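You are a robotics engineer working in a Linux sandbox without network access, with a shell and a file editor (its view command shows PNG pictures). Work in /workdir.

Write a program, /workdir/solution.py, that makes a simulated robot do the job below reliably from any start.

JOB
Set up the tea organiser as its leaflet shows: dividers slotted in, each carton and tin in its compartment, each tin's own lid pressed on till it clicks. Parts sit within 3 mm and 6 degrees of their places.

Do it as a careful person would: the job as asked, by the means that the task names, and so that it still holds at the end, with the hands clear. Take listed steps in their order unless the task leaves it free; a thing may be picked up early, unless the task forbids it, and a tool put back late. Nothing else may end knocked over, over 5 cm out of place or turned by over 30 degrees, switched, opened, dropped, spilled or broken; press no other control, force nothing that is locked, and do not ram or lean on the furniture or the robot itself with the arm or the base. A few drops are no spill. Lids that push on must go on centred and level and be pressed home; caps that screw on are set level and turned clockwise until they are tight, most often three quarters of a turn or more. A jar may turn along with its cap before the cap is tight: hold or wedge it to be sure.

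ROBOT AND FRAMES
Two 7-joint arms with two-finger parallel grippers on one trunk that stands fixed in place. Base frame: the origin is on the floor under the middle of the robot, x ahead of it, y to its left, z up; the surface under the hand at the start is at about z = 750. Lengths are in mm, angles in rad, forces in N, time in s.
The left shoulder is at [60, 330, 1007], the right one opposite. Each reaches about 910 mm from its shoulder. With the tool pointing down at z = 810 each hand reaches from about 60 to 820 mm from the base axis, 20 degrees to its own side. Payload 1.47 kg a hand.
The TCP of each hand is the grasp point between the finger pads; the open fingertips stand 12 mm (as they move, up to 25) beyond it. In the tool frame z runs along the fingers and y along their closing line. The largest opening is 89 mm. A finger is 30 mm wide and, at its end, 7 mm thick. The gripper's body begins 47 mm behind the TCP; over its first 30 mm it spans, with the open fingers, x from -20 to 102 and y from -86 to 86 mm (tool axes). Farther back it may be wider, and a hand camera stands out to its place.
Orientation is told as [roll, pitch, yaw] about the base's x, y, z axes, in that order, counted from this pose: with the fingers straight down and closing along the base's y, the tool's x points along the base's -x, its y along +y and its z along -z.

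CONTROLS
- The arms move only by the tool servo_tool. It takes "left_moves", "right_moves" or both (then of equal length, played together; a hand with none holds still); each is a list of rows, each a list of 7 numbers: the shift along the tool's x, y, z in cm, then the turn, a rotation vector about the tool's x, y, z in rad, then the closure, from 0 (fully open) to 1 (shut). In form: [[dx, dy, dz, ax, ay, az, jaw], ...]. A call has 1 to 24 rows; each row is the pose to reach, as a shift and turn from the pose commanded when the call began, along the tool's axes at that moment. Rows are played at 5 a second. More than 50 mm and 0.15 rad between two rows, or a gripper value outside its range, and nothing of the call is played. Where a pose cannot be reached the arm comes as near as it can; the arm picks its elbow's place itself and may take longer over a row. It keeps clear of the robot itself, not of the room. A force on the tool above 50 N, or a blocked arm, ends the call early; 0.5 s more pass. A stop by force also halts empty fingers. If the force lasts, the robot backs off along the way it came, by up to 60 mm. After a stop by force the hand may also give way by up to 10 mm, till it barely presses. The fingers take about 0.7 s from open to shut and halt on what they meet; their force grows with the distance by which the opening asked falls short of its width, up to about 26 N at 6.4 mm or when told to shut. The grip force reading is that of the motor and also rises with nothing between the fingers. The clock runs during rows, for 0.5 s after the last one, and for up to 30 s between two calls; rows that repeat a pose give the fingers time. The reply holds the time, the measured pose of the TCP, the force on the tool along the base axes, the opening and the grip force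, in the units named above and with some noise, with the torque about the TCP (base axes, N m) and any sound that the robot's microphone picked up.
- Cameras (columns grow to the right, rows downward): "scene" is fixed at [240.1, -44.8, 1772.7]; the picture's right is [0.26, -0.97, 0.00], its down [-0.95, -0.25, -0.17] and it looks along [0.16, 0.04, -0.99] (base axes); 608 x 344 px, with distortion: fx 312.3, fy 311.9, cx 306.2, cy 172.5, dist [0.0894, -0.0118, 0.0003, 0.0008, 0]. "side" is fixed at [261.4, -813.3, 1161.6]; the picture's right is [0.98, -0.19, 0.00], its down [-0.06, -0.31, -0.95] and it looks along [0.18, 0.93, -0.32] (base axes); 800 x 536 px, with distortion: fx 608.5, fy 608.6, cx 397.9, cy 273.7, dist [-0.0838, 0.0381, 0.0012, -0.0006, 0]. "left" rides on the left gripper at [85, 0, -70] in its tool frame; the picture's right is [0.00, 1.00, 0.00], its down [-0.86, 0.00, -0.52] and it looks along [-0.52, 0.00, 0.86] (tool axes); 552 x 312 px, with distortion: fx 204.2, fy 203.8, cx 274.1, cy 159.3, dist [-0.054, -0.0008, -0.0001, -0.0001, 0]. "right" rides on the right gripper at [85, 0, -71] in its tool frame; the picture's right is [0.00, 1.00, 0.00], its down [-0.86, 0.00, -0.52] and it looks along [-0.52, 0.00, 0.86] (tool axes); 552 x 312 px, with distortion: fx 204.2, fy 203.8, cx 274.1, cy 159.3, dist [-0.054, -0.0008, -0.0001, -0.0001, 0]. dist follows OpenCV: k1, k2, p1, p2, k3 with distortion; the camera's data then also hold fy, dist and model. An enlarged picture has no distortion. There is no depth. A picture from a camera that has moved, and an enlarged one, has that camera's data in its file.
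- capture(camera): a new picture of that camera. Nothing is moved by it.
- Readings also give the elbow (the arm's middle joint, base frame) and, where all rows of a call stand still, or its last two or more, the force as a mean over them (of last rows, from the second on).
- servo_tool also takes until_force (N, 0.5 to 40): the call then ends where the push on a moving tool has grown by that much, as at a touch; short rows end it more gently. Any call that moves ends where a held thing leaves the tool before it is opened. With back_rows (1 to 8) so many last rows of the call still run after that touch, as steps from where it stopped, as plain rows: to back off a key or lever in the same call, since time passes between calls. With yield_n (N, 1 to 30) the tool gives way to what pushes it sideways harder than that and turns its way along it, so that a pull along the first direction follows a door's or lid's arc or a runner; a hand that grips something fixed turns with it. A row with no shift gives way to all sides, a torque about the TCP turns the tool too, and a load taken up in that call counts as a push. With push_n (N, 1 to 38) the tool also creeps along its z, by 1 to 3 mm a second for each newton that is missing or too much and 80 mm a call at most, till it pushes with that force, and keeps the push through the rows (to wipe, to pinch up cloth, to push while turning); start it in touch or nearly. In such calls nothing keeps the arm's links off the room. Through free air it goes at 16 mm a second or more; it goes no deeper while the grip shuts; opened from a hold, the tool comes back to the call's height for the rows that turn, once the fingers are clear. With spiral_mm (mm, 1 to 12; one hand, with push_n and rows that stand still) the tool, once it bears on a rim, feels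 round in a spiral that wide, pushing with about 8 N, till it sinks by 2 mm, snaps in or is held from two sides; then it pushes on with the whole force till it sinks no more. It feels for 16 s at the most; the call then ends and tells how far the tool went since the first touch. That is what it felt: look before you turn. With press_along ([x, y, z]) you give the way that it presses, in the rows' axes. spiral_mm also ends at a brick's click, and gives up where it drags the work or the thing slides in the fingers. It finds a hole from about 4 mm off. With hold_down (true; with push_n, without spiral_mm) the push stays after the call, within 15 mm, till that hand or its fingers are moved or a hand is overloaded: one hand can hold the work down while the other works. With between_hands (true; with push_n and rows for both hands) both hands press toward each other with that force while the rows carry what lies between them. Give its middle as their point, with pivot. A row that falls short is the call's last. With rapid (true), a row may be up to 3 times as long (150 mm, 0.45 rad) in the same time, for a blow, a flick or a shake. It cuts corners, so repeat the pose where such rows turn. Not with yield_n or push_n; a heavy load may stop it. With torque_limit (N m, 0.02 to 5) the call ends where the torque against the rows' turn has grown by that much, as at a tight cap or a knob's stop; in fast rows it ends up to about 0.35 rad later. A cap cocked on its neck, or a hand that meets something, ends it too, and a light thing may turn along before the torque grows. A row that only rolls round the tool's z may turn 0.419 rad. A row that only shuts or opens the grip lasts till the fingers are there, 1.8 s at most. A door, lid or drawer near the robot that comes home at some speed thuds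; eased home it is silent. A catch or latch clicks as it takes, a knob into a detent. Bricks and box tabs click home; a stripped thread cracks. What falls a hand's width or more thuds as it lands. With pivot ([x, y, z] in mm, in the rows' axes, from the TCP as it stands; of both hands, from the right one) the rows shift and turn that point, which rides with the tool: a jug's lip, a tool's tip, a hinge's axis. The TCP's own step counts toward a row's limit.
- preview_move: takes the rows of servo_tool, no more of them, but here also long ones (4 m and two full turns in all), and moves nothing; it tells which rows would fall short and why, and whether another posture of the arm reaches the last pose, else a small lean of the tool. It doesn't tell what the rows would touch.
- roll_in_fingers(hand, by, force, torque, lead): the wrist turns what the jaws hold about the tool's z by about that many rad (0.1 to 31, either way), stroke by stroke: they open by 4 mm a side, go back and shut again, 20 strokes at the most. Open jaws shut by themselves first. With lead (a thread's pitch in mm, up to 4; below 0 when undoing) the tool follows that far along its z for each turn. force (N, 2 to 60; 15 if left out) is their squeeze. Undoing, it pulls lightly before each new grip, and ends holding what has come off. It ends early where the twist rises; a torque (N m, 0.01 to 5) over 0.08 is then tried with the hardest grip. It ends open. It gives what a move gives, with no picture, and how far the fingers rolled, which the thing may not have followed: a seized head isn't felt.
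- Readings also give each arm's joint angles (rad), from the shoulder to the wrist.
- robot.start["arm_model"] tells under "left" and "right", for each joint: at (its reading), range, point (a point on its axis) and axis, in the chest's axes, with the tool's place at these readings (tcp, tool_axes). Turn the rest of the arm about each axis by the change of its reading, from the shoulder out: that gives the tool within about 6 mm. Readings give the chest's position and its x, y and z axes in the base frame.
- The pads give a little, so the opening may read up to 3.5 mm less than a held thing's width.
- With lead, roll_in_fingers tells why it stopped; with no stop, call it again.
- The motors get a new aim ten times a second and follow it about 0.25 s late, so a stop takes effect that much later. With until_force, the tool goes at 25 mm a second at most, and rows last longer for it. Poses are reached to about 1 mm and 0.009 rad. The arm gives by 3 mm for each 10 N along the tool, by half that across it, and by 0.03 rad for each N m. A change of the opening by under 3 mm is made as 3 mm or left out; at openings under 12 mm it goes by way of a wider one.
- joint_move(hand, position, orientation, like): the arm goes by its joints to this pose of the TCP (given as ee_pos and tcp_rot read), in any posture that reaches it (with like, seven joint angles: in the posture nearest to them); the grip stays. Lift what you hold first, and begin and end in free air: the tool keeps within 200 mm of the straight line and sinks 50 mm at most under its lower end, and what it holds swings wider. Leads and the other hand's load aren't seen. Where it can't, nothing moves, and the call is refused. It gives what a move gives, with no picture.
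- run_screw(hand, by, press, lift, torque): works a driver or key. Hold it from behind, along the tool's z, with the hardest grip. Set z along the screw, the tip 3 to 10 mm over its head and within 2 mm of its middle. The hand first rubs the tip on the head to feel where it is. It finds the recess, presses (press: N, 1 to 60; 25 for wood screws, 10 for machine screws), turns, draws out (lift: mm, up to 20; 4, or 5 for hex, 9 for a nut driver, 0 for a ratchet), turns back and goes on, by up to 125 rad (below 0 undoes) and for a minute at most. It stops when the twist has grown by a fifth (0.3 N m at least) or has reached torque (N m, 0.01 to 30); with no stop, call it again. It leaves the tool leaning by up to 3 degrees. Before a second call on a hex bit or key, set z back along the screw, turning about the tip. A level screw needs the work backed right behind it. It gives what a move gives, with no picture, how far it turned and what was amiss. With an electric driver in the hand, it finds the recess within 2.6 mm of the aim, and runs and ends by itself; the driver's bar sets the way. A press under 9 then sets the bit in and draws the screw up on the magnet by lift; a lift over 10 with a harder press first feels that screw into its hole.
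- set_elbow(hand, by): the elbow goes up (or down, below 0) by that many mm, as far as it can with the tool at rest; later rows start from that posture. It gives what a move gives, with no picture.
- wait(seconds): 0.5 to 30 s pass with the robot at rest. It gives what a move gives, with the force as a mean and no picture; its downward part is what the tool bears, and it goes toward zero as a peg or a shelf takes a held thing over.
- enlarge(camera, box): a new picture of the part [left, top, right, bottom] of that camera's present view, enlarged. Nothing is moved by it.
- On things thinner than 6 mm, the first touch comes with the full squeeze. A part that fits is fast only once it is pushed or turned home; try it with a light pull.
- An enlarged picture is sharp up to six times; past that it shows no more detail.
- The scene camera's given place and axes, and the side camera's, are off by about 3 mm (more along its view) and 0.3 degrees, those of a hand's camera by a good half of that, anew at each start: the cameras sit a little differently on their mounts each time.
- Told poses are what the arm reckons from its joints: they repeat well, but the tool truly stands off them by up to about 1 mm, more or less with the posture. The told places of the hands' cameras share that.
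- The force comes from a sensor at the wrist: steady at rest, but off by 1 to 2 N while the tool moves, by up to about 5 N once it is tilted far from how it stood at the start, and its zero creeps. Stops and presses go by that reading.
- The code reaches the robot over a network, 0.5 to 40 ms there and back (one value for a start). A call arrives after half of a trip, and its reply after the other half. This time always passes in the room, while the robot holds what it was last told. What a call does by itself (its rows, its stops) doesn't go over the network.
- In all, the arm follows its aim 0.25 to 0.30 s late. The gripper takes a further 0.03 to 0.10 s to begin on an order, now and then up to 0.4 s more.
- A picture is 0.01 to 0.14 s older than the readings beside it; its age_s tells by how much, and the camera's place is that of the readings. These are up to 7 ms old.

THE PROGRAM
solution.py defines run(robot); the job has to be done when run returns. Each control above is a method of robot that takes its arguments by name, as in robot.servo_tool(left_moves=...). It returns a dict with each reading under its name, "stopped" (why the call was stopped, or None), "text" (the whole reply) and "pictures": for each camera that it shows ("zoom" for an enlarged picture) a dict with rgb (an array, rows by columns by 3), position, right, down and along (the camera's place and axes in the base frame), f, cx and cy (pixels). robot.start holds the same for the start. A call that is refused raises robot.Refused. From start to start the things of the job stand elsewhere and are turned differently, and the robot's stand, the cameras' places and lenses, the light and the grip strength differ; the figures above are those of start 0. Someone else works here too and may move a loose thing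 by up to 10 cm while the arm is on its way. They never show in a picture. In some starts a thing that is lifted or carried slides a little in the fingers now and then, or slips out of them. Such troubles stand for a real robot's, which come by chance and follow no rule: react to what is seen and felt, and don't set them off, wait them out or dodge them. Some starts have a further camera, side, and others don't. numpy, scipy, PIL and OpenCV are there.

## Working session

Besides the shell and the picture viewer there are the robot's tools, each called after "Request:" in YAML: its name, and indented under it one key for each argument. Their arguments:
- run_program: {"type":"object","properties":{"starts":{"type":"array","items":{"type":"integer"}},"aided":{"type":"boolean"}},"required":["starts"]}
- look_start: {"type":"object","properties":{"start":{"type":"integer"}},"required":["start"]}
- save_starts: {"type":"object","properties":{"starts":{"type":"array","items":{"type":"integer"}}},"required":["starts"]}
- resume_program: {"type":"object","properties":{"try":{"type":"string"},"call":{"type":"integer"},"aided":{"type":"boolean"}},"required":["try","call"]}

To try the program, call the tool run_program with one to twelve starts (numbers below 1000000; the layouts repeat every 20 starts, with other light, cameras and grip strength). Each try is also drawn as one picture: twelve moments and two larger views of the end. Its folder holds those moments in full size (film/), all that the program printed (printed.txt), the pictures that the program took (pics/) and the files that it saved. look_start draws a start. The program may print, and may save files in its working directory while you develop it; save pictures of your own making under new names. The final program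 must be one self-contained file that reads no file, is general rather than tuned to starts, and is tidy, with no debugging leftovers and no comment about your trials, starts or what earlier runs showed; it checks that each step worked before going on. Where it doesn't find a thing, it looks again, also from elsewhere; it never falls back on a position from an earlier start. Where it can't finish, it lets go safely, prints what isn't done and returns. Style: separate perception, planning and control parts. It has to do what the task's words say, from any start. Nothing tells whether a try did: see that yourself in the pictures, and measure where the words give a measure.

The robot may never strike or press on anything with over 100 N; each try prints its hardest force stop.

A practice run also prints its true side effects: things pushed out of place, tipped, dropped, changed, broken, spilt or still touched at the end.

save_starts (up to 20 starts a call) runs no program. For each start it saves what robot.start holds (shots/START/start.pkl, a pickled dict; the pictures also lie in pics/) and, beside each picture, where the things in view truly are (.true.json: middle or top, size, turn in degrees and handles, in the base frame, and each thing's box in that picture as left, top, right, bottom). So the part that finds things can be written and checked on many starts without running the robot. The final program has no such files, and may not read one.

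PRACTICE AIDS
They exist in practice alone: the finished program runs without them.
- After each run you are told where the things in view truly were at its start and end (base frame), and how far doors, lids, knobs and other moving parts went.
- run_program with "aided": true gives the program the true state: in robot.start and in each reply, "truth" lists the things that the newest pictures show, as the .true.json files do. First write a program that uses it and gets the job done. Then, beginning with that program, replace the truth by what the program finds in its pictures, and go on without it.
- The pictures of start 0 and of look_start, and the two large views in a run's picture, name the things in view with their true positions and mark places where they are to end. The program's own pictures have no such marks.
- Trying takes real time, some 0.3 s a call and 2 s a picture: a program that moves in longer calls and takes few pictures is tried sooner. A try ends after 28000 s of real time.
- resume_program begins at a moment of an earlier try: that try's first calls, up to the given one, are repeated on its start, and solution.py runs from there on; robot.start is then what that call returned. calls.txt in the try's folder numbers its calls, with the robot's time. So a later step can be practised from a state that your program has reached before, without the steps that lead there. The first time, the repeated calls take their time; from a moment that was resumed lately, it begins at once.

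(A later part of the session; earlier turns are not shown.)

```bash
cd /workdir && awk '$1>=200 && $1<=252' runs/080_start137/trace.txt | cut -c1-200; ls runs/080_start137/pics | sed -n 1,400p | tr '\n' ' ' | cut -c1-1800
```

```text
200 t315    s l 3 {'until_force': 4.0} [535.5, -129.4, 834.3] [0.0, 0.005, 0.007] w 50.7 F [-0.2, 0.0, -0.3] [-0.01, -0.04, 0.0] q [ 0.2  1.1  1.1 -1.9]   
201 t318    s l 15 {'until_force': 3.0} [535.6, -129.8, 823.9] [-0.002, 0.003, 0.007] w 50.7 F [0.2, -0.1, 0.4] [-0.03, -0.06, 0.01] q [ 0.2  1.2  1.1 -1.9]  stopped in row 12 (left hand): the force o
201 t318 put left -> -0.58
202 t319    s l 2  [535.6, -129.8, 823.9] [-0.002, 0.003, 0.007] w 56.8 F [-0.1, 0.1, 0.1] [-0.03, -0.02, 0.01] q [ 0.2  1.2  1.1 -1.9]   
202 t319 move_to_seat left sweetener carton(534.8 -130.1 756.0|0.7 t0.0) -> None
203 t320    s l 4  [534.9, -129.5, 949.2] [-0.002, 0.005, 0.007] w 56.8 F [-0.4, -0.1, -0.2] [0.0, -0.06, 0.0] q [ 0.2  1.   1.2 -2. ]   
204 t322    s l 2  [534.9, -129.5, 949.2] [-0.002, 0.003, 0.005] w 88.7 F [-0.4, 0.1, -0.2] [-0.02, -0.06, 0.0] q [ 0.2  1.   1.2 -2. ]   
205 t0 sight organiser(501.7 -65.3 750.0|-89.4 t0.0) -> True
206 t0 sight sweetener carton(534.9 -129.7 756.0|0.3 t0.0) -> True
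206 t0 check left sweetener carton(534.9 -129.7 756.0|0.3 t0.0) -> None
206 t0 CHECK sweetener carton carton seen [-0.3  0. ] true [ 0.6 -0.6] doubt False
206 t0 bring_home sweetener carton(534.9 -129.7 756.0|0.3 t0.0) -> None
206 t0 plan_move sugar carton(406.9 92.3 750.0|0.7 t0.0) -> plan L w52 gap 5.0 grip(0.0 0.0 86.8|-0.0 t180.0) dir[ 0.  0. -1.]
207 t324    j l 0  [406.0, 92.3, 948.9] [0.0, 0.002, 0.014] w 88.7 F [-0.2, -0.3, 0.1] [0.03, -0.04, 0.0] q [-1.3  0.3  2.  -2.2]   
207 t324 reach_for sugar carton(406.9 92.3 750.0|0.7 t0.0) -> left
208 t0 sight sugar carton(406.5 92.1 750.0|0.6 t0.0) -> True
208 t0 watch left sugar carton(406.5 92.1 750.0|0.6 t0.0) -> 
209 t326    s l 2  [406.2, 92.5, 949.0] [0.002, 0.002, 0.014] w 61.5 F [-0.2, -0.1, -0.1] [0.01, -0.03, 0.0] q [-1.3  0.3  2.  -2.2]   
210 t330    s l 2 {'until_force': 4.0} [406.8, 92.2, 871.3] [0.002, 0.002, 0.016] w 61.5 F [0.0, 0.0, -0.1] [0.01, 0.0, 0.0] q [-1.1  0.1  1.7 -2.4]   
211 t0 sight sugar carton(406.5 92.1 750.0|0.6 t0.0) -> False
211 t0 watch left sugar carton(406.5 92.1 750.0|0.6 t0.0) SETBACK it is not where it was seen
211 t0 move_to_seat left sugar carton(406.5 92.1 750.0|0.6 t0.0) SETBACK it is not where it was seen
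211 t0 bring_home sugar carton(406.5 92.1 750.0|0.6 t0.0) SETBACK it is not where it was seen
211 t0 MOVE FAILED sugar carton it is not where it was seen
212 t331    s l 3  [407.1, 92.9, 948.8] [0.0, 0.002, 0.016] w 61.5 F [-0.3, 0.0, -0.1] [-0.01, -0.05, -0.01] q [-1.3  0.3  2.  -2.2]   
213 t332    s l 2  [407.0, 92.6, 949.0] [0.0, 0.002, 0.014] w 88.7 F [-0.3, -0.2, -0.1] [0.01, -0.04, -0.01] q [-1.3  0.3  2.  -2.2]   
214 t334    j l 0  [360.4, 71.1, 969.0] [-0.003, -0.004, 0.33] w 88.7 F [-0.1, -0.1, -0.1] [0.01, -0.01, -0.01] q [-1.4  0.4  2.2 -1.8]   
216 t337    j l 0  [447.8, 63.6, 969.3] [-0.004, 0.002, 2.539] w 88.7 F [-0.4, -0.2, 0.2] [0.01, -0.06, -0.01] q [-0.9  0.2  1.6  0.2]   
218 t340    j l 0  [409.8, 142.1, 968.6] [0.0, -0.003, -1.532] w 88.7 F [-0.1, -0.1, 0.3] [0.01, -0.02, -0.01] q [-1.6  0.4  2.2  2.4]   
219 t0 look_around left -> 
219 t0 sight organiser(502.0 -64.8 750.0|-89.3 t0.0) -> True
219 t0 REFIND sugar carton(406.5 92.1 750.0|0.6 t0.0) False in None 7s err [ 58.5 -50.9   0. ] true [348.0, 143.0, 794.0] -177.0 0
220 t350    j l 0  [339.8, 469.6, 1059.7] [-0.003, -0.004, -0.58] w 88.7 F [0.0, -0.2, -0.1] [0.02, -0.01, -0.01] q [-0.4 -0.6 -0.   2.1]   
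222 t355    j r 0  [470.0, -270.0, 1060.2] [0.0, 0.001, 1.572] w 88.7 F [-0.4, 0.2, 0.1] [-0.02, -0.06, 0.0] q [-1.9  0.4  2.2  2. ]   
224 t361    j r 0  [275.2, -109.9, 1060.0] [-0.002, 0.004, -0.002] w 88.7 F [-0.3, 0.0, 0.1] [-0.01, -0.03, -0.01] q [-1.7  0.7  2.7 -2. ]   
226 t365    j r 0  [339.7, -470.2, 1059.8] [-0.002, 0.004, -1.265] w 88.7 F [-0.4, 0.5, 0.3] [-0.09, -0.07, 0.0] q [-0.1 -0.6 -0.3 -2.2]   
227 t368    j l 0  [469.6, 269.6, 1060.2] [0.002, 0.0, -1.574] w 88.7 F [-0.2, -0.2, 0.0] [0.02, -0.03, -0.01] q [-1.9  0.4  2.3  2. ]   
229 t373    j l 0  [274.4, 109.9, 1060.0] [-0.003, 0.0, -0.002] w 88.7 F [-0.4, -0.2, 0.0] [0.03, -0.06, -0.01] q [-1.7  0.7  2.7 -2. ]   
230 t0 sight organiser(502.0 -65.1 750.0|-89.3 t0.0) -> True
230 t0 REFIND sugar carton(342.8 282.7 747.6|-37.2 t6.6) True in None 24s err [ -4.8 144.7  -2.7] true [348.0, 143.0, 794.0] -177.0 0
230 t0 look_for sugar carton(342.8 282.7 747.6|-37.2 t6.6) SETBACK it was not found
230 t0 MOVE FAILED sugar carton it was not found
231 t398    s l 2  [274.9, 109.9, 1059.5] [-0.003, 0.0, 0.0] w 88.7 F [-0.3, -0.2, 0.1] [0.03, -0.04, 0.0] q [-1.7  0.7  2.7 -2. ]   
232 t400    j l 0  [339.4, 238.2, 968.6] [0.0, 0.0, 1.321] w 88.7 F [-0.5, -0.1, 0.2] [0.01, -0.08, -0.01] q [-2.1  0.8  2.5 -1.1]   
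234 t403    j l 0  [387.8, 309.3, 969.1] [0.0, 0.0, -2.603] w 88.7 F [-0.6, -0.1, 0.0] [0.0, -0.09, -0.01] q [-2.4  0.6  2.5  0.9]   
236 t406    j l 0  [319.5, 314.6, 968.5] [0.0, -0.003, -0.503] w 88.7 F [-0.2, -0.1, 0.2] [0.02, -0.03, -0.01] q [-2.6  0.8  2.8  3. ]   
237 t0 look_around left -> 
237 t0 sight organiser(501.8 -65.2 750.0|-89.4 t0.0) -> True
237 t0 REFIND sugar carton(342.8 282.7 747.6|-37.2 t6.6) False in None 7s err [ -4.8 144.7  -2.7] true [348.0, 143.0, 794.0] -177.0 0
238 t417    j l 0  [340.0, 470.0, 1060.4] [0.001, -0.003, 0.021] w 88.7 F [-0.2, -0.3, -0.1] [0.04, -0.04, 0.0] q [-0.6 -0.6  0.1  2.6]   
240 t422    j r 0  [470.0, -270.0, 1059.8] [0.0, 0.002, 1.571] w 88.7 F [-0.1, 0.7, 0.2] [-0.11, -0.02, 0.0] q [-1.9  0.4  2.2  2. ]   
242 t428    j r 0  [274.9, -109.6, 1059.9] [0.002, 0.002, -0.002] w 88.7 F [-0.4, 0.5, 0.2] [-0.07, -0.06, 0.0] q [-1.7  0.7  2.7 -2. ]   
244 t432    j r 0  [339.7, -470.1, 1060.0] [0.003, 0.002, -1.262] w 88.7 F [-0.3, 0.3, 0.2] [-0.07, -0.03, 0.0] q [-0.1 -0.6 -0.3 -2.2]   
245 t436    j l 0  [469.8, 269.5, 1060.6] [0.002, 0.002, -1.567] w 88.7 F [-0.3, -0.5, 0.2] [0.07, -0.04, -0.01] q [-1.9  0.4  2.3  2. ]   
247 t441    j l 0  [275.0, 109.7, 1060.2] [-0.004, 0.0, 0.002] w 88.7 F [-0.5, -0.4, -0.1] [0.06, -0.07, 0.0] q [-1.7  0.7  2.7 -2. ]   
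248 t0 sight organiser(501.8 -65.9 750.0|-89.3 t0.0) -> True
248 t0 REFIND sugar carton(343.2 291.4 750.0|149.6 t0.0) True in None 22s err [ -4.8 148.4   0. ] true [348.0, 143.0, 794.0] -177.0 0
248 t0 look_for sugar carton(343.2 291.4 750.0|149.6 t0.0) SETBACK it was not found
248 t0 MOVE FAILED sugar carton it was not found
249 t465    s l 2  [275.2, 109.6, 1060.2] [-0.002, 0.0, 0.002] w 88.7 F [-0.3, -0.1, 0.0] [0.02, -0.05, 0.0] q [-1.7  0.7  2.7 -2. ]   
250 t466    j l 0  [312.9, 272.5, 968.4] [-0.003, 0.005, 0.215] w 88.7 F [-0.3, -0.1, 0.0] [0.01, -0.06, 0.0] q [-1.9  1.1  2.4 -2. ]   
252 t469    j l 0  [380.2, 258.4, 969.1] [0.003, 0.0, 2.321] w 88.7 F [-0.1, -0.4, -0.1] [0.05, -0.04, 0.0] q [-2.   0.7  2.4 -0.1]   
000_left.json 000_left.png 000_right.json 000_right.png 000_scene.json 000_scene.png 000_side.json 000_side.png 004_zoom.json 004_zoom.png 007_right.json 007_right.png 010_right.json 010_right.png 014_left.json 014_left.png 017_left.json 017_left.png 021_zoom.json 021_zoom.png 026_zoom.json 026_zoom.png 030_zoom.json 030_zoom.png 035_zoom.json 035_zoom.png 042_zoom.json 042_zoom.png 047_zoom.json 047_zoom.png 051_zoom.json 051_zoom.png 056_zoom.json 056_zoom.png 061_zoom.json 061_zoom.png 064_zoom.json 064_zoom.png 066_zoom.json 066_zoom.png 069_zoom.json 069_zoom.png 073_zoom.json 073_zoom.png 087_zoom.json 087_zoom.png 088_zoom.json 088_zoom.png 089_zoom.json 089_zoom.png 091_zoom.json 091_zoom.png 092_zoom.json 092_zoom.png 093_zoom.json 093_zoom.png 103_zoom.json 103_zoom.png 104_zoom.json 104_zoom.png 108_zoom.json 108_zoom.png 110_zoom.json 110_zoom.png 112_zoom.json 112_zoom.png 115_zoom.json 115_zoom.png 118_zoom.json 118_zoom.png 133_zoom.json 133_zoom.png 134_zoom.json 134_zoom.png 135_zoom.json 135_zoom.png 137_zoom.json 137_zoom.png 138_zoom.json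 138_zoom.png 139_zoom.json 139_zoom.png 141_zoom.json 141_zoom.png 143_zoom.json 143_zoom.png 145_zoom.json 145_zoom.png 147_zoom.json 147_zoom.png 149_zoom.json 149_zoom.png 160_zoom.json 160_zoom.png 161_zoom.json 161_zoom.png 163_zoom.json 163_zoom.png 167_zoom.json 167_zoom.png 181_zoom.json 181_zoom.png 182_zoom.json 182_zoom.png 183_zoom.json 183_zoom.png 185_zoom.json 185_zoom.png 186_zoom.json 186_zoom.png 187_zoom.json 187_zoom.png 189_zoom.json 189_zoom.png 191_zoom.json 191_zoom.png 193_zoom.json 193_zoom.png 203_zoom.json 203_zoom.png 204_zoom.json 204_zoom.png 207_zoom.json 207_zoom.png 209_zoom.json 209_zoom.png 212_zoom.json 212_zoom.png 215_zoom.json 215_zoom.png 219_zoom.json 219_zoom.png 226_zoom.j
```

```bash
cd /workdir && sed -n 283,595p src/c_perception.py
```

```text
                  for across in (np.linspace(-1.5, 1.5, 13), np.r_[-aside, aside]))
    change = colour_change(on, 5)
    least = np.clip(0.5 * np.minimum(change, colour_change(on - beside, 5)).max(), 0.007, 0.015)
    peaks = (change == ndimage.maximum_filter1d(change, 9)) & (change > least)
    return along[peaks.argmax()] if peaks.any() else 0.0


def divider_in_fingers(shape, guess, far_view, near_view):
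    """A held divider's pose by its top, which is all that shows of it.  The end next to the camera tells
    by its width whether it has sunk.  If so, the far end or notch tells whether the rest has followed."""
    length, _, height = shape.size
    eye, inset = guess.inverse() @ near_view.camera.p, 15.0
    spot = Pose.level(np.sign(eye[0]) * (length / 2 - inset), 0, height, np.pi * (eye[0] < 0))
    middle, width = top_sides(guess @ spot, near_view)
    sunk = (DIVIDER_TOP / width - 1) * (eye[2] - height)
    top = guess @ spot @ Pose((0, middle, -sunk * (sunk > 2.8)))
    top = top @ Pose((top_end(top @ Pose((inset, 0, 0)), near_view), 0, 0))
    if sunk > 2.8:
        span = shape.top_run - inset
        far = top @ Pose.level(-span, 0, 0, np.pi)
        eye = far.inverse() @ far_view.camera.p
        beyond = top_end(far, far_view)
        top = top @ Pose(R=turn([0, beyond * eye[2] / (beyond - eye[0]) / span, 0]))
    return top @ spot.inverse()


def locate_held(shape, guess, tool, views):
    """Finds a part in the fingers, where it may have slid along the pads or swung between them."""
    if shape.kind == 'divider':
        start = divider_in_fingers(shape, guess, *views)
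        return refine(shape, start, views, freedom=HELD_EDGE_ON, reaches=(1.0, 0.6, 0.4, 0.4))
    kept = refine(shape, guess, views, freedom=HELD_FAST)
    if kept.support > 0.92:
        return kept
    sideways, load = np.outer(np.arange(-6, 6.1, 0.75), tool.R[:, 0]), tool.inverse() @ guess
    fits = []
    for drop in np.arange(-3, 19, 3.0):
        poses = [tool.nudged([0, 0, drop, 0, swing, 0]) @ load for swing in np.arange(-4, 5) * 0.035]
        start = best_of(shape, poses, sideways, views, (), 1.0)
        fits.append(refine(shape, start, views, freedom=HELD))
    slid = max(fits, key=lambda fit: fit.support)
    return slid if slid.support > kept.support + 0.05 else kept


def remount(views, correction):
    for view in views:
        view.camera = view.told.nudged(correction)


def fit_mounting(shape, guess, views, correction):
    """Improves the correction of a hand camera's mounting together with the pose of a part in its views."""
    freedom, pose = np.array([30, 30, 0.05, 0.002, 0.002, 0.5, 1.0, 1.0, 1.5, 0.002, 0.002, 0.002]), guess
    remount(views, correction)
    sightings = [locate(shape, pose, [view]).pose for view in views]
    for reach in (1.5, 1.0, 1.0, 0.6, 0.6):
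        system = [np.diag(1 / freedom)]
        wanted = [-np.r_[guess.twist_to(pose), correction] / freedom]
        for view, seen in zip(views, sightings or [pose] * len(views)):
            slopes, offsets, _ = edge_equations(view, shape, seen, (), reach)
            system.append(slopes)
            wanted.append(offsets + slopes[:, :6] @ pose.twist_to(seen))
        step = np.linalg.lstsq(np.vstack(system), np.concatenate(wanted), rcond=None)[0]
        pose, correction, sightings = pose.nudged(step[:6]), correction + step[6:], None
        remount(views, correction)
    return correction, refine(shape, pose, views, reaches=(0.6,))


def calibrate(shape, pose, views):
    """The error of a hand camera's told mounting, from views of one part with the wrist turned.
    It is largest along the view, so the fit sets out from several depths."""
    fits = [fit_mounting(shape, pose, views, depth * np.eye(6)[2]) for depth in (0, -4, 4, -8, 8)]
    correction, fit = max(fits, key=lambda found: found[1].support)
    remount(views, correction)
    return correction, fit


def align(view, part):
    """Shifts a fixed camera's told place so that its picture shows the part where it is."""
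    fit = locate(part.shape, part.pose, [view], reach=12.0, freedom=STANDING * (1, 1, 0.01, 1, 1, 1))
    view.camera = view.camera.shifted(part.pose.p - fit.pose.p)


# ---- Searching the table ---------------------------------------------------------------

def plan_view(views, images, covers, xs, ys, z):
    """What the views' images show, on average, at a level plane.  What is covered is left out."""
    spots = grid(xs, ys, [z])[:, :, 0]
    total, count = np.zeros(spots.shape[:2]), np.zeros(spots.shape[:2])
    for view, image, cover in zip(views, images, covers):
        pixels = view.project(spots)
        clear = view.clear(pixels) & (view.sample(cover, pixels) < 0.5)
        total += view.sample(image, pixels) * clear
        count += clear
    return (total / np.maximum(count, 1)).astype(np.float32)


def footprint_kernel(shape, yaw, cell):
    """A filter that answers to the shape's footprint with a clear margin around it."""
    half = np.array(shape.size[:2]) / 2
    span = np.arange(-(np.hypot(*half) + 14) // cell, (np.hypot(*half) + 14) // cell + 2)
    span = (span - span.mean()) * cell
    local = grid(span, span) @ turn(UP * yaw)[:2, :2]
    outside = (abs(local) - half).max(axis=2) if shape.symmetry else np.linalg.norm(local, axis=2) - half[0]
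    core, margin = outside < -2, (outside > 3) & (outside < 14)
    return (core / core.sum() - margin / margin.sum()).astype(np.float32)


def proposals(part, views, area, solids, table, count):
    """Scores and poses of a part in the area, the best first: where its colour fills its form.
    Its walls count less than its top, since they take on the tint of what lies around."""
    shape, cell = part.shape, 4.0
    reach = np.hypot(*shape.size[:2]) / 2 + 14
    xs, ys = (np.arange(low - reach, high + reach, cell) for low, high in area.T)
    surfaces = [view.surface(part) for view in views]
    covers = [view.silhouette(solids) * (1 - surface) for view, surface in zip(views, surfaces)]
    levels = TABLE + shape.size[2] * np.array([0.1, 0.5, 0.95])
    layers = [plan_view(views, surfaces, covers, xs, ys, z) for z in levels]
    filled = layers[-1] * (1 + np.min(layers, axis=0)) / 2
    yaws = np.arange(0, shape.symmetry, 12 / shape.size[0]) if shape.symmetry else [0.0]
    scores = np.array([cv2.filter2D(filled, -1, footprint_kernel(shape, yaw, cell)) for yaw in yaws])
    score = scores.max(axis=0)
    if shape.kind == 'tin':
        wall = plan_view(views, [view.mask(part.colour) for view in views], covers, xs, ys, levels[0])
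        score *= ramp(ndimage.uniform_filter(wall, 11), 0.0, 0.25)
    spots = grid(xs, ys)
    score *= ((spots >= area[0]) & (spots <= area[1])).all(axis=2)
    feet = grid(xs, ys, [TABLE + 3])[:, :, 0]
    score *= table.distance(feet) < 45
    for solid in solids:
        score *= solid.distance(feet) > 15
    found = []
    while len(found) < count and score.max() > 0.1:
        i, j = np.unravel_index(score.argmax(), score.shape)
        found.append((score[i, j], Pose.level(xs[i], ys[j], TABLE, yaws[scores[:, i, j].argmax()])))
        score[np.linalg.norm(spots - spots[i, j], axis=2) < 28] = 0
    return found


def colour_share(part, pose, views, solids=()):
    """The share of the part's surface in sight that has its colour (of a tin: its wall's)."""
    length, width, height = part.shape.size
    if part.kind == 'tin':
        points = np.vstack([circle(26.0, z, 24) for z in (12, 20, 52, 55)])
        normals = points * (1, 1, 0) / 26.0
    else:
        inset = np.linspace(-0.3, 0.3, 5)
        points = grid(inset * length, inset * width, [height]).reshape(-1, 3)
        normals = np.tile(UP, (len(points), 1))
    points, normals = pose @ points, normals @ pose.R.T
    own = [solid.placed(pose, -0.25) for solid in part.shape.solids]
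    matching, total = 0.0, 1e-6
    for view in views:
        rays = view.camera.p - points
        facing = np.maximum((rays * normals).sum(axis=1), 0) / np.linalg.norm(rays, axis=1)
        weights = facing ** 3 * view.sees(points, [*own, *solids])
        matching += weights @ view.sample(view.mask(part.colour), view.project(points))
        total += weights.sum()
    return matching / total


def search(part, views, area, solids, table):
    """The best fit of a part that stands on the table within the area, or None."""
    best, best_merit = None, 0.2
    guesses = proposals(part, views, area, solids, table, 8)
    for score, guess in guesses:
        weight = (score / guesses[0][0]) ** 0.3
        if best_merit > min(0.8, 0.95 * weight):
            break
        fit = locate(part.shape, guess, views, solids, reach=14.0, swing=24 / part.shape.size[0])
        merit = weight * fit.support * min(1.0, colour_share(part, fit.pose, views, solids) / 0.3)
        if merit > best_merit:
            best, best_merit = fit, merit
    return best


def with_leaflet(filled, voxels, feet):
    """The filled voxels, with a wedge in place of the leaflet's board.  It has the largest of the feet."""
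    patches, _ = ndimage.label(ndimage.binary_dilation(feet, iterations=2))
    board = feet & (patches == np.bincount(patches.ravel(), feet.ravel()).argmax())
    front_x, front_y = voxels[board.argmax(axis=0), np.arange(board.shape[1]), 0][board.any(axis=0), :2].T
    if len(front_y) < 50:
        return filled
    slant, offset = siegelslopes(front_x, front_y)
    edge = front_y[abs(front_x - offset - slant * front_y) < 8]
    if len(edge) < 50:
        return filled
    x, y, z = np.moveaxis(voxels, -1, 0)
    behind = x - offset - slant * y
    zone = (behind > -25) & (edge[0] - 15 < y) & (y < edge[-1] + 15)
    return np.where(zone, z - TABLE < LEAFLET_SLOPE * behind, filled)


# ---- Searching for a part that may lie any way up, on anything ---------------------------

class Relief:
    """A map of the greatest height of the obstacles within some distance."""
    CELL = 5.0
    CORNERS = WORK_AREA + [[-250], [250]]

    def __init__(self, obstacles, distance):
        heights = np.full((np.ptp(self.CORNERS, axis=0) / self.CELL + 1).astype(int), TABLE)
        np.maximum.at(heights, self.cells(obstacles), obstacles[:, 2])
        span = np.arange(-(distance // self.CELL), distance // self.CELL + 1) * self.CELL
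        disc = np.hypot(span[:, None], span) <= distance + 2
        self.heights = ndimage.maximum_filter(heights, footprint=disc)

    def cells(self, points):
        cells = np.round((np.clip(points[..., :2], *self.CORNERS) - self.CORNERS[0]) / self.CELL).astype(int)
        return cells[..., 0], cells[..., 1]

    def at(self, points):
        return self.heights[self.cells(points)]


class Evidence:
    """What the views say about where a part lies among the rest of the scene."""
    CELL = 2.0

    def __init__(self, part, views, area, scene):
        self.shape, self.views, self.area = part.shape, views, area
        others = scene.known(part)
        solids = [solid for other in others for solid in other.solids()]
        self.depths = [view.depth([*solids, *view.blockers]) for view in views]
        if part.kind == 'lid':            # it goes over the tins' necks
            solids = scene.solids(part, *scene.of_kind('tin')) + [
                tin.solids()[0] for tin in others if tin.kind == 'tin']
        colours = [part.colour, 'metal'] if part.kind == 'tin' else [part.colour]
        self.votes = [self.vote(view, colours, others, scene.table) for view in views]
        self.corner = area[0] - 100
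        self.heights = self.ground(np.array([self.corner, area[1] + 100]), solids, scene)
        length, width, height = part.shape.size
        self.spacing = np.sqrt((length * width + (length + width) * height) / 60)
        points, self.normals = part.shape.skin(self.spacing)
        self.points = points - part.shape.middle
        self.bare = points[:, 2] > (LID_SEAT if part.kind == 'tin' else np.inf)
        self.blur(self.spacing)

    def ground(self, area, solids, scene):
        """A map of the heights on which a part could rest.  It falls away beyond the table,
        and leaves no room where other things stand."""
        spots = grid(*(np.arange(low, high, self.CELL) for low, high in area.T), [TABLE])[:, :, 0]
        heights = TABLE + 1e5 * (1 - first_hit(solids, spots.mean(axis=(0, 1)) + UP * 1e5, spots))
        taken = ndimage.minimum_filter(Relief(scene.clutter, 10.0).at(spots), 21) > TABLE + 35
        beyond = np.maximum(scene.table.distance(spots) - 45, 0)
        return ndimage.minimum_filter(heights, 2) - beyond + 300 * taken

    @staticmethod
    def vote(view, colours, others, table):
        """Per pixel and colour: 1 for that colour, -1 for the table or a known part, between for all else.
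        Beyond the table's top, greys tell nothing: they are the floor's colours too."""
        explained = np.maximum(view.mask('table'), view.mask('mat'))
        for other in others:
            own = view.silhouette(other.solids()) * view.surface(other)
            if other.kind == 'tin':       # its mouth is bare
                own *= 1 - view.silhouette(other.solids()[1:]) * view.mask(other.colour)
            explained = np.maximum(explained, own)
        top = Solid(np.vstack([table.normals, UP, -UP]), np.r_[table.offsets, TABLE, 1 - TABLE])
        on_top = view.silhouette([top])
        masks = np.dstack([view.mask(colour) * (on_top if colour in GREYS else 1) for colour in colours])
        return masks - 0.1 * (1 - masks) - 0.9 * explained[..., None]

    def blur(self, width):
        middle = np.array([*self.area.mean(axis=0), TABLE])
        self.blurred = [cv2.GaussianBlur(vote, (0, 0), max(0.5, width * view.pixels_per_mm(middle)))
                        for view, vote in zip(self.views, self.votes)]

    def votes_at(self, points, bare=False):
        """For each view, its votes for the points, coloured or bare; 0 for those that it does not show."""
        for view, vote, depth in zip(self.views, self.blurred, self.depths):
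            pixels = view.project(points)
            shown = (points - view.camera.p) @ view.camera.R[:, 2] < view.sample(depth, pixels) + 3
            votes = view.sample(vote, pixels).reshape(*shown.shape, -1)
            yield view, np.where(bare, votes[..., -1], votes[..., 0]) * (shown & view.contains(pixels))

    def gaps(self, points):
        """How high the points are over the table or the known part under them."""
        cells = np.round((points[..., :2] - self.corner) / self.CELL).astype(int)
        cells = np.clip(cells, 0, np.array(self.heights.shape) - 1)
        return points[..., 2] - self.heights[cells[..., 0], cells[..., 1]]

    def merit(self, middles, axes):
        """For each pose: the votes over its outline's area, less for sinking in or floating."""
        points = middles[:, None] + self.points @ axes.transpose(0, 2, 1)
        total = 0.0
        for view, votes in self.votes_at(points, self.bare):
            toward = (unit(view.camera.p - middles)[:, None] @ axes)[:, 0]
            total = total + (votes * np.maximum(toward @ self.normals.T, 0)).sum(axis=1)
        typical = len(self.views) * np.linalg.norm(self.normals, axis=1).sum() / 4
        gaps = self.gaps(points)
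        return (total / typical - 0.15 * np.clip(-gaps - 1.5, 0, 10).mean(axis=1)
                - 0.02 * np.maximum(gaps.min(axis=1) - self.spacing / 2, 0))

    def merit_of(self, pose):
        return self.merit((pose @ self.shape.middle)[None], pose.R[None])[0]


def likely_poses(shape, evidence, count):
    """Poses that fit the evidence, found by scattering many and improving the best at random."""
    random = np.random.default_rng(0)
    spots = random.uniform((*evidence.area[0], TABLE), (*evidence.area[1], TABLE + 150), (400, 400, 3))
    backing = sum(votes for _, votes in evidence.votes_at(spots)) - 0.01 * abs(evidence.gaps(spots) - 20)
    middles = spots.reshape(-1, 3)[np.argsort(-backing.ravel())[:2000]].repeat(10, axis=0)
    stances = Rotation.create_group('O').as_matrix()[random.integers(24, size=len(middles))]
    leans = random.normal(size=middles.shape) * (0.4, 0.4, 0) * random.integers(2, size=(len(middles), 1))
    axes = turn(leans) @ turn(np.outer(random.uniform(0, 2 * np.pi, len(middles)), UP)) @ stances
    merits = np.concatenate(list(map(evidence.merit, np.split(middles, 10), np.split(axes, 10))))
    radius = np.linalg.norm(shape.size) / 2
    for step, keep in ((10.0, 160), (6.0, 100), (3.5, 50), (2.0, 25), (1.0, 12)):
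        kept = distinct(shape, middles, axes, merits, keep, 2 * step + 4)
        middles, axes, rows = middles[kept], axes[kept], np.arange(len(kept))
        evidence.blur(max(step / 2, evidence.spacing / 5))
        for _ in range(8):
            moves = random.normal(size=(len(kept), 16, 6)) * step * random.random((len(kept), 16, 1))
```

```bash
cd /workdir && sed -n 1,330p src/f_job.py
```

```text
from e_control import *
# ======================================================================================
# The job
# ======================================================================================

MOVES_PER_PART = 24
STAND_LEEWAY = 46.0           # how far the stand may be shifted in all
HOVER = {'divider': RIM - FLOOR + 3.0, 'lid': TRANSIT - TABLE - FLOOR - LID_SEAT}


def hover(part):
    """How high over its seat a part is lined up."""
    return UP * HOVER.get(part.kind, RIM - FLOOR + 10.0)


def around(part, margin):
    return part.pose @ part.shape.corners(margin)


class Job:
    def __init__(self, robot):
        self.robot, self.scene = robot, Scene()
        self.hands = [Hand(robot, 'right'), Hand(robot, 'left')]
        self.arms = [hand.arm for hand in self.hands]
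        self.plan = None          # by which the part in hand was taken
        self.failed = []          # the tool poses of grips that did not work
        self.moves, self.searches = Counter(), Counter()      # how many each part has taken
        self.stand_moved = 0.0    # how far the hands have shifted the stand

    def hand_of(self, arm):
        return self.hands[self.arms.index(arm)]

    def other(self, hand):
        return self.hands[1 - self.hands.index(hand)]

    def loaded_hand(self):
        return next((hand for hand in self.hands if hand.part), None)

    def hand_for(self, arm):
        """The hand of that arm, once the other one is out of its way."""
        hand = self.hand_of(arm)
        self.other(hand).park()
        return hand

    def hand_near(self, point):
        """The hand that holds a part, else the one that is best placed to look at the point."""
        def effort(hand):
            return np.linalg.norm(point - hand.arm.shoulder) + 150 * hand.parked - 1000 * bool(hand.part)

        return self.hand_for(min(self.hands, key=effort).arm)

    # ---- The first look at the table ----------------------------------------------------

    def overview(self):
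        """Views of the whole table, by camera: from the scene's, and from two places for each hand."""
        for hand in self.hands:
            hand.park()
        whole = View(self.robot.start['pictures']['scene'])
        box = frame_around(whole, whole.project(grid((210, 760), (-360, 330), [TABLE + 30]).reshape(-1, 3)))
        views = {None: [View(self.robot.enlarge(camera='scene', box=box)['pictures']['zoom'])]}
        for hand in self.hands:
            side, views[hand] = hand.arm.side, []
            self.hand_for(hand.arm)
            for x, y, yaw in ((470, 270, -np.pi / 2), (275, 110, 0.0)):
                hand.travel(tool_pose(x, y * side, 1060, yaw * side))
                views[hand].append(hand.look())
        for hand, taken in views.items():
            for view in taken:
                view.table_tone = view.measure_table_tone()
            if hand:
                hand.table_tone = taken[-1].table_tone
        return views

    def calibrate(self, hand):
        """Looks at the organiser from its four sides, which corrects the camera's mounting."""
        organiser = self.scene.organiser
        self.hand_for(hand.arm)
        yaws = organiser.pose.yaw + np.arange(4) * np.pi / 2
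        poses = [hand.arm.nearest_pose(tool_pose(*organiser.pose.p[:2], TABLE + 175, yaw) @ (40, 0, 0), yaw)
                 for yaw in yaws]
        views = []
        for pose in sorted(poses, key=hand.arm.spin, reverse=hand.arm.spin(hand.aim) > 0):
            hand.travel(pose)
            hand.move(pose)
            views.append(hand.look(around(organiser, 4)))
        correction, fit = calibrate(organiser.shape, organiser.pose, views)
        if fit.support < 0.8:
            raise Setback('the organiser is not where it was seen')
        hand.correction, organiser.pose = correction, fit.pose.levelled(TABLE)
        return views

    def hunt(self, part, views):
        """Searches the views for a part, and adds views from all over the table till it shows."""
        lookouts = [(arm, np.array([x, y * arm.side, TABLE]))
                    for x, y in ((640, 150), (380, 260)) for arm in self.arms]
        while not self.scene.find(part, views):
            if not lookouts:
                raise Setback(f'the {part.name} was not found')
            arm, point = lookouts.pop(0)
            views += self.look_around(self.hand_for(arm), point)

    def confirm(self, part, views):
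        """Searches on till a look from close by bears out where the part was found."""
        for _ in range(3):
            close_views = self.look_around(self.hand_near(part.pose.p), part.pose.p)
            if self.scene.sight(part, close_views):
                return
            views += close_views
            self.hunt(part, views)
        raise Setback(f'the {part.name} was not found')

    def survey(self):
        """Finds all parts and whatever else stands on the table."""
        scene = self.scene
        for part in scene.parts:
            part.pose = None
        taken = self.overview()
        views = sum(taken.values(), [])
        scene.find_table(views)
        self.hunt(scene.organiser, views)
        close_views = []
        for hand in self.hands[::-1]:
            close_views += self.calibrate(hand)
            remount(taken[hand], hand.correction)
        align(taken[None][0], scene.organiser)
        standing = scene.of_kind('stand', 'lid', 'tin', 'carton')
        for part in sorted(standing, key=lambda part: part.colour == 'white'):
            self.hunt(part, views)
            if part.colour == 'white':            # so is much else, such as cups and leaflets
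                self.confirm(part, views)
        scene.find_dividers(views)
        if not scene.find_front(views + close_views):
            raise Setback('the name plate was not found')
        scene.map_clutter(views)

    # ---- Keeping track of the parts -----------------------------------------------------

    @staticmethod
    def look_around(hand, point, half_width=150, turned=0.0):
        """Views of the table around the point, from three sides."""
        frame = point * (1, 1, 0) + grid(*[(-half_width, half_width)] * 2, [TABLE + 30]).reshape(-1, 3)
        if not hand.part:
            hand.rise(HIGH)
            hand.set_opening(FULL_OPENING)
        views = []
        for spin in np.array([2.1, 0.0, -2.1]) * np.sign(hand.arm.spin(hand.aim) or 1):
            hand.travel(hand.arm.lookout(point, spin + turned))
            views.append(hand.look(frame))
        return views

    def look_for(self, part):
        """Finds a part that has been moved or has fallen near its last place, each time from other sides.
        If it is not there, views of the whole table tell where to look next."""
        scene, point = self.scene, part.pose @ part.shape.middle
        turned = (0.0, 0.6, -0.6)[self.searches[part] % 3]
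        self.searches[part] += 1
        views, area = self.look_around(self.hand_near(point), point, 150, turned), point[:2] + [[-130], [130]]
        if not scene.refind(part, views, area):
            scene.refind(part, views + sum(self.overview().values(), []), WORK_AREA, least_support=0.0)
            raise Setback('it was not found')
        part.doubted = False
        scene.recheck(scene.known(part, scene.organiser), views, area)

    def watch(self, hand, part):
        """Takes a close look at a part, which has to be about where it is expected."""
        expected, view = around(part, 0), hand.look(around(part, 10))
        if not self.scene.sight(part, [view]) or np.linalg.norm(around(part, 0) - expected, axis=1).max() > 6:
            part.doubted = True
            raise Setback('it is not where it was seen')
        return view

    def check(self, hand, part):
        """Sees how a part sits in the organiser.  With both seen from one spot, the arm's error drops out."""
        organiser = self.scene.organiser
        self.scene.sight(organiser, [hand.look(around(organiser, 5))])
        part.doubted = not self.scene.sight(part, [hand.look(around(part, 8))])

    def read_tin(self, hand, tin):
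        """Looks at the tin's wall from one side after another till an end of its label shows."""
        sightings = []
        while not tin.label_read:
            view = self.watch(hand, tin)
            sightings.append((view, tin.pose.p))
            yaw, certain = read_label(sightings, self.scene.solids(tin))
            tin.pose, tin.label_read = Pose.level(*tin.pose.p, yaw), certain or len(sightings) > 5
            if not tin.label_read:
                rays = [(view.camera.p - foot)[:2] for view, foot in sightings]
                sides = [hand.arm.nearest_pose(tin.pose.p, yaw + np.pi / 2 + end)
                         for end in (-LABEL_SPAN, LABEL_SPAN)]
                hand.travel(min(sides, key=lambda pose: max(pose.R[:2, 0] @ ray for ray in rays)))

    def inspect(self, parts):
        """Looks at the organiser from all round, and at those of the parts that others do not hide."""
        organiser = self.scene.organiser
        views = self.look_around(self.hand_near(organiser.pose.p), organiser.pose.p, 110)
        if not self.scene.sight(organiser, views):
            self.look_for(organiser)
        filled = any(part.kind == 'carton' for part in parts)
        for part in parts:
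            if part.pose and not (part.kind == 'divider' and filled):
                part.doubted = not self.scene.sight(part, views)

    # ---- Taking an upright part to its place --------------------------------------------

    def reach_for(self, part, plan, start):
        """Brings the plan's hand high over the start of its way to the part."""
        hand = self.hand_for(plan.arm)
        hand.travel(start)
        if not hand.near(start.at_height(hand.pose.p[2]), 10.0):
            self.failed.append(part.pose @ plan.grip)
            raise Setback(f'the {hand.name} hand does not get there')
        return hand

    def take(self, hand, part, plan):
        if part.kind == 'divider':
            hand.tare()
        try:
            hand.grasp(part, part.pose, plan)
        except Setback:
            part.doubted = True
            self.failed.append(part.pose @ plan.grip)
            raise
        self.plan, part.pose, part.holder = plan, None, None
        for each in self.hands:
            each.clicked = False
        if part.kind == 'divider' and not hand.lift_free():
            self.let_go(hand)
            raise Setback('it is stuck')

    def heard_click(self):
        """Whether something has clicked since a part was last taken."""
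        return any(hand.clicked for hand in self.hands)

    def let_go(self, hand):
        """Opens the hand and lifts it clear.  Where its part has come to rest has yet to be seen."""
        part = hand.part
        part.pose, part.doubted = hand.release(self.plan.width), True
        hand.rise(hand.safe_height(hand.aim))

    @staticmethod
    def measure_load(hand):
        """Finds the held part in the fingers."""
        shape, held = hand.part.shape, hand.pose @ hand.load
        if shape.kind == 'divider':
            ends = grid((-100, -15), (-8, 8), (5, 9)), grid((60, 100), (-12, 12), (5, 9))
            frames = [hand.pose @ end.reshape(-1, 3) for end in ends]
        else:
            frames = [held @ shape.corners(8)]
        if shape.kind == 'carton':
            shape = squeezed(shape, hand.load.R[1], hand.width)
        fit = locate_held(shape, held, hand.pose, [hand.look(frame, at_load=True) for frame in frames])
        if fit.support > 0.5:
            hand.load = hand.pose.inverse() @ fit.pose

    def seat_pose(self, hand):
        """The pose of the tool with its part in the seat."""
        return hand.part.home.pose @ self.plan.seat @ hand.load.inverse()

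    def sighted_seat_pose(self, hand):
        """The same, after a new look at the part's home."""
        home = hand.part.home
        if not self.scene.sight(home, [hand.look(around(home, 5))]):
            self.look_for(home)
            raise Setback(f'the {home.name} is not where it was seen')
        return self.seat_pose(hand)

    def bring_over(self, hand):
        """Carries the held part to just over its home, and sees how it lies in the fingers by then."""
        above = hover(hand.part)
        hand.carry(self.seat_pose(hand).shifted(above), self.scene)
        self.measure_load(hand)
        goal = self.sighted_seat_pose(hand).shifted(above)
        if hand.pose.p[2] > goal.p[2] + 8:
            hand.steer(lambda: hand.pose.twist_to(goal.at_height(hand.pose.p[2])), 1.0)
            if hand.lower(goal.p[2]):
                raise Setback('it met something on the way down')
            self.measure_load(hand)

    def put(self, hand, nearly_there=False):
        """Lines the held part up by eye and lowers it into its seat.  Returns how high it stays.
        A lid stops just short, or it might click before it is home."""
        part = hand.part
        if nearly_there:
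            hand.steer(lambda: hand.pose.twist_to(self.seat_pose(hand).shifted(10 * UP)), 0.5, 26.0)
        else:
            self.bring_over(hand)
            hand.steer(lambda: hand.pose.twist_to(self.sighted_seat_pose(hand).shifted(hover(part))),
                       {'divider': 0.25, 'lid': 0.45}.get(part.kind, 0.7), part.shape.size[0] / 2)
        seated = self.seat_pose(hand).p[2]
        if part.kind == 'divider':
            hand.sink(seated)
        elif not hand.lower(seated + 10, 10 if part.kind == 'lid' else None):
            hand.lower(seated + (1.5 if part.kind == 'lid' else -8), 6, 3.0)
        height = hand.pose.p[2] - seated
        if (height > 8 and hand.lift_free()) if part.kind == 'divider' else height > 4:
            raise Setback('it does not go in')
        return height

    @staticmethod
    def point_at(hand, part, room):
        """Brings the shut fingers down to the middle of the part's top, from at least so high over it.
        Returns the tool's height at which they touch the part if it is in its seat."""
        top = part.pose.p[2] + part.shape.size[2] + fingertip(0)
        hand.rise(top + room)
        hand.set_opening(0)
        hand.move(tool_pose(*part.pose.p[:2], hand.aim.p[2], hand.aim.yaw))
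        hand.lower(top + 1.5, 10, 3.0)
        return top

    def press_lid(self, hand, lid):
        """Presses on the lid till it has clicked, and with force to spare, as it sinks home only then."""
        self.point_at(hand, lid, 12)
        for force in (30, 40):
            hand.push(force)
            if self.heard_click():
                self.scene.close(lid)
                return

    def press_divider(self, hand, divider, height):
        """Presses down a divider that was let go so high over its seat, and feels whether it is home."""
        top = self.point_at(hand, divider, height + 12)
        hand.push(15)
        if hand.pose.p[2] > top + 2:
            divider.holder = None
            raise Setback('it sticks in its grooves')

    def move_to_seat(self, hand, part, plan):
        """Picks the part up and leaves it in its seat.  If it is nearly there, it is not lifted out."""
        inside = part.holder is self.scene.organiser
        hand.set_opening(plan.opening)
```

```bash
cd /workdir && sed -n 330,700p src/f_job.py
```

```text
        hand.set_opening(plan.opening)
        hand.lower((part.pose @ plan.grip).p[2] + GRIP_DEPTH[part.kind] + 10)
        self.watch(hand, part)
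        self.take(hand, part, plan)
        try:
            height = self.put(hand, inside and hand.near(self.seat_pose(hand), 20))
        except Setback:
            if not hand.holding or (part.kind == 'lid' and not part.home.done):
                raise
            height = self.put(hand)
        hand.release(plan.width)
        part.pose, part.holder, part.doubted = part.home.pose @ plan.seat, part.home, True
        if part.kind == 'divider' and height > 2:
            self.press_divider(hand, part, height)

    def bring_home(self, part, plan):
        hand = self.reach_for(part, plan, part.pose @ plan.grip)
        if part.label_unknown:
            return self.read_tin(hand, part)
        if part.holder is self.scene.organiser:
            self.check(hand, part)
        else:
            self.watch(hand, part)
        if part.doubted or (part.done and part.at_home(1.6, 0.06)):
            return
        if not (part.kind == 'lid' and part.holder is part.home and self.heard_click()):
            self.move_to_seat(hand, part, plan)
        if part.kind == 'lid':
            self.press_lid(hand, part)
        hand.rise(HIGH)
        hand.set_opening(FULL_OPENING)
        self.check(hand, part if part.pose else part.home)

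    # ---- Standing up a part that has fallen ---------------------------------------------

    def slide(self, part, shift):
        """Draws a part along by the shift, and sees how far it came.  Returns whether there was a way."""
        if shift is None or not (plan := plan_drag(self.scene, part, shift, self.arms)):
            return False
        arm, start = plan
        hand = self.hand_for(arm)
        hand.travel(start)
        hand.drag(start.p[2], shift)
        self.scene.move(part, part.pose.shifted(shift))
        self.look_for(part)
        return True

    def open_up(self, part):
        """Makes room for the fingers round a part: slides it out, or else the stand a little way off."""
        stand, before = self.scene.stand, self.scene.stand.pose.p
        if self.slide(part, way_out(self.scene, part, self.arms)):
            return
        try:
            if not self.slide(stand, way_aside(self.scene, part, STAND_LEEWAY - self.stand_moved)):
                raise Setback('the fingers cannot get at it')
        finally:
            self.stand_moved += np.linalg.norm(stand.pose.p - before)

    def rescue(self, part):
        """Takes a part however it lies, or first makes that possible."""
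        plan = plan_rescue(self.scene, part, self.arms, self.failed)
        part.doubted = True
        if plan is None:
            return self.open_up(part)
        start = (part.pose @ plan.grip).backed(45)
        hand = self.reach_for(part, plan, start)
        hand.set_opening(plan.opening)
        if hand.lower(start.p[2]):
            self.failed.append(part.pose @ plan.grip)
            raise Setback('the hand met something on the way down')
        self.take(hand, part, plan)

    def hand_over(self, giver, taker):
        """Passes the held part to the other hand, which grips it from the part's top."""
        plan, offers = plan_handover(giver.part.shape, self.plan, taker.arm)
        giver.rise(giver.safe_height(giver.aim))
        taker.set_opening(plan.opening)
        for offer in offers:
            waiting = {giver: (offer @ self.plan.grip).backed(90), taker: (offer @ plan.grip).backed(90)}
            if all(hand.swing_to(pose) for hand, pose in waiting.items()):
                break
        else:
            raise Setback('the hands cannot meet')
        try:
            giver.move(offer @ self.plan.grip)
            taker.move((offer @ plan.grip).backed(40))
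            taker.grasp(giver.part, giver.pose @ giver.load, plan)
            giver.release(self.plan.width, APPROACH_GAP)
            self.plan = plan
        finally:
            empty = taker if giver.part else giver
            empty.move(waiting[empty])

    def set_down(self, hand):
        """Puts the held part on a free spot of the table, upright if the grip allows."""
        goal = plan_set_down(self.scene, hand.part, self.plan, hand.pose)
        if goal is None:
            raise Setback('there is no room to set it down')
        hand.carry(goal, self.scene)
        if not hand.lower(goal.p[2] + 12):
            hand.lower(goal.p[2] - 6, 8, 5.0)
        self.let_go(hand)

    def put_aside(self, hand):
        """Sets the held part down, by way of the other hand if only that can stand it up.
        A carton would not bear the squeeze of two hands: it is laid down for a better grip."""
        if hand.part.kind != 'carton' and not stands_up(self.plan.grip, self.plan.width):
            with suppress(Setback):
                self.hand_over(hand, self.other(hand))
            hand = self.hand_for(self.plan.arm)
            hand.travel(hand.arm.pose_at(MEETING, 0.0))
        self.set_down(hand)

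    # ---- The order of work --------------------------------------------------------------

    def make_room(self, part):
        """Takes the tallest carton out again, if the part next to it is too far off to stay as it is."""
        part.hemmed_in = True
        if not part.done:
            tallest = max(self.scene.of_kind('carton'), key=lambda carton: carton.shape.size[2])
            self.rescue(tallest if tallest.holder is part.holder else part)

    def next_move(self, part):
        """Does what the part needs next."""
        hand = self.loaded_hand()
        if hand and not hand.holding:
            self.let_go(hand)
        elif hand:
            self.put_aside(hand)
        elif part.doubted:
            self.look_for(part)
        elif part.upright and (plan := plan_move(self.scene, part, self.arms, self.failed)):
            self.bring_home(part, plan)
        elif part.holder is self.scene.organiser:
            self.make_room(part)
        else:
            self.rescue(part)

    def finish(self, parts):
        """Works on the parts in their order till all are done.  Before all else it clears up doubts,
        and closes a tin that has its lid lying on it.  Returns whether it had to take hold of any."""
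        def urgency(part):
            return part.doubted, part.kind == 'lid' and part.holder is part.home

        trouble, last_plan = 'it does not stay in its place', self.plan
        while not all(part.done for part in parts):
            part = max((part for part in parts if not part.done), key=urgency)
            self.moves[part] += 1
            if self.moves[part] > MOVES_PER_PART:
                raise Setback(f'{part.name}: {trouble}')
            try:
                self.next_move(part)
            except Setback as setback:
                trouble = setback
        return self.plan is not last_plan

    def work(self):
        try:
            self.survey()
        except Setback:
            self.survey()
        parts = []
        for step in self.scene.steps:
            parts += step
            while self.finish(parts):
                self.inspect(parts)

    def stand_back(self):
        """Puts down whatever is still held, and takes the hands out of the way."""
        for hand in sorted(self.hands, key=lambda hand: hand.part is None):
            with suppress(Setback):
                if hand.holding:
                    self.set_down(hand)
            with suppress(Setback):
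                if hand.holding:
                    hand.lower(TABLE)
            with suppress(Setback):
                if hand.part:
                    self.let_go(hand)
                hand.park()


def run(robot):
    job = Job(robot)
    try:
        job.work()
    except Setback as setback:
        left = [part.name for step in job.scene.steps for part in step if not part.done]
        print(f'Stopped ({setback}). Not done: {", ".join(left) or "the last check"}.')
    job.stand_back()
```

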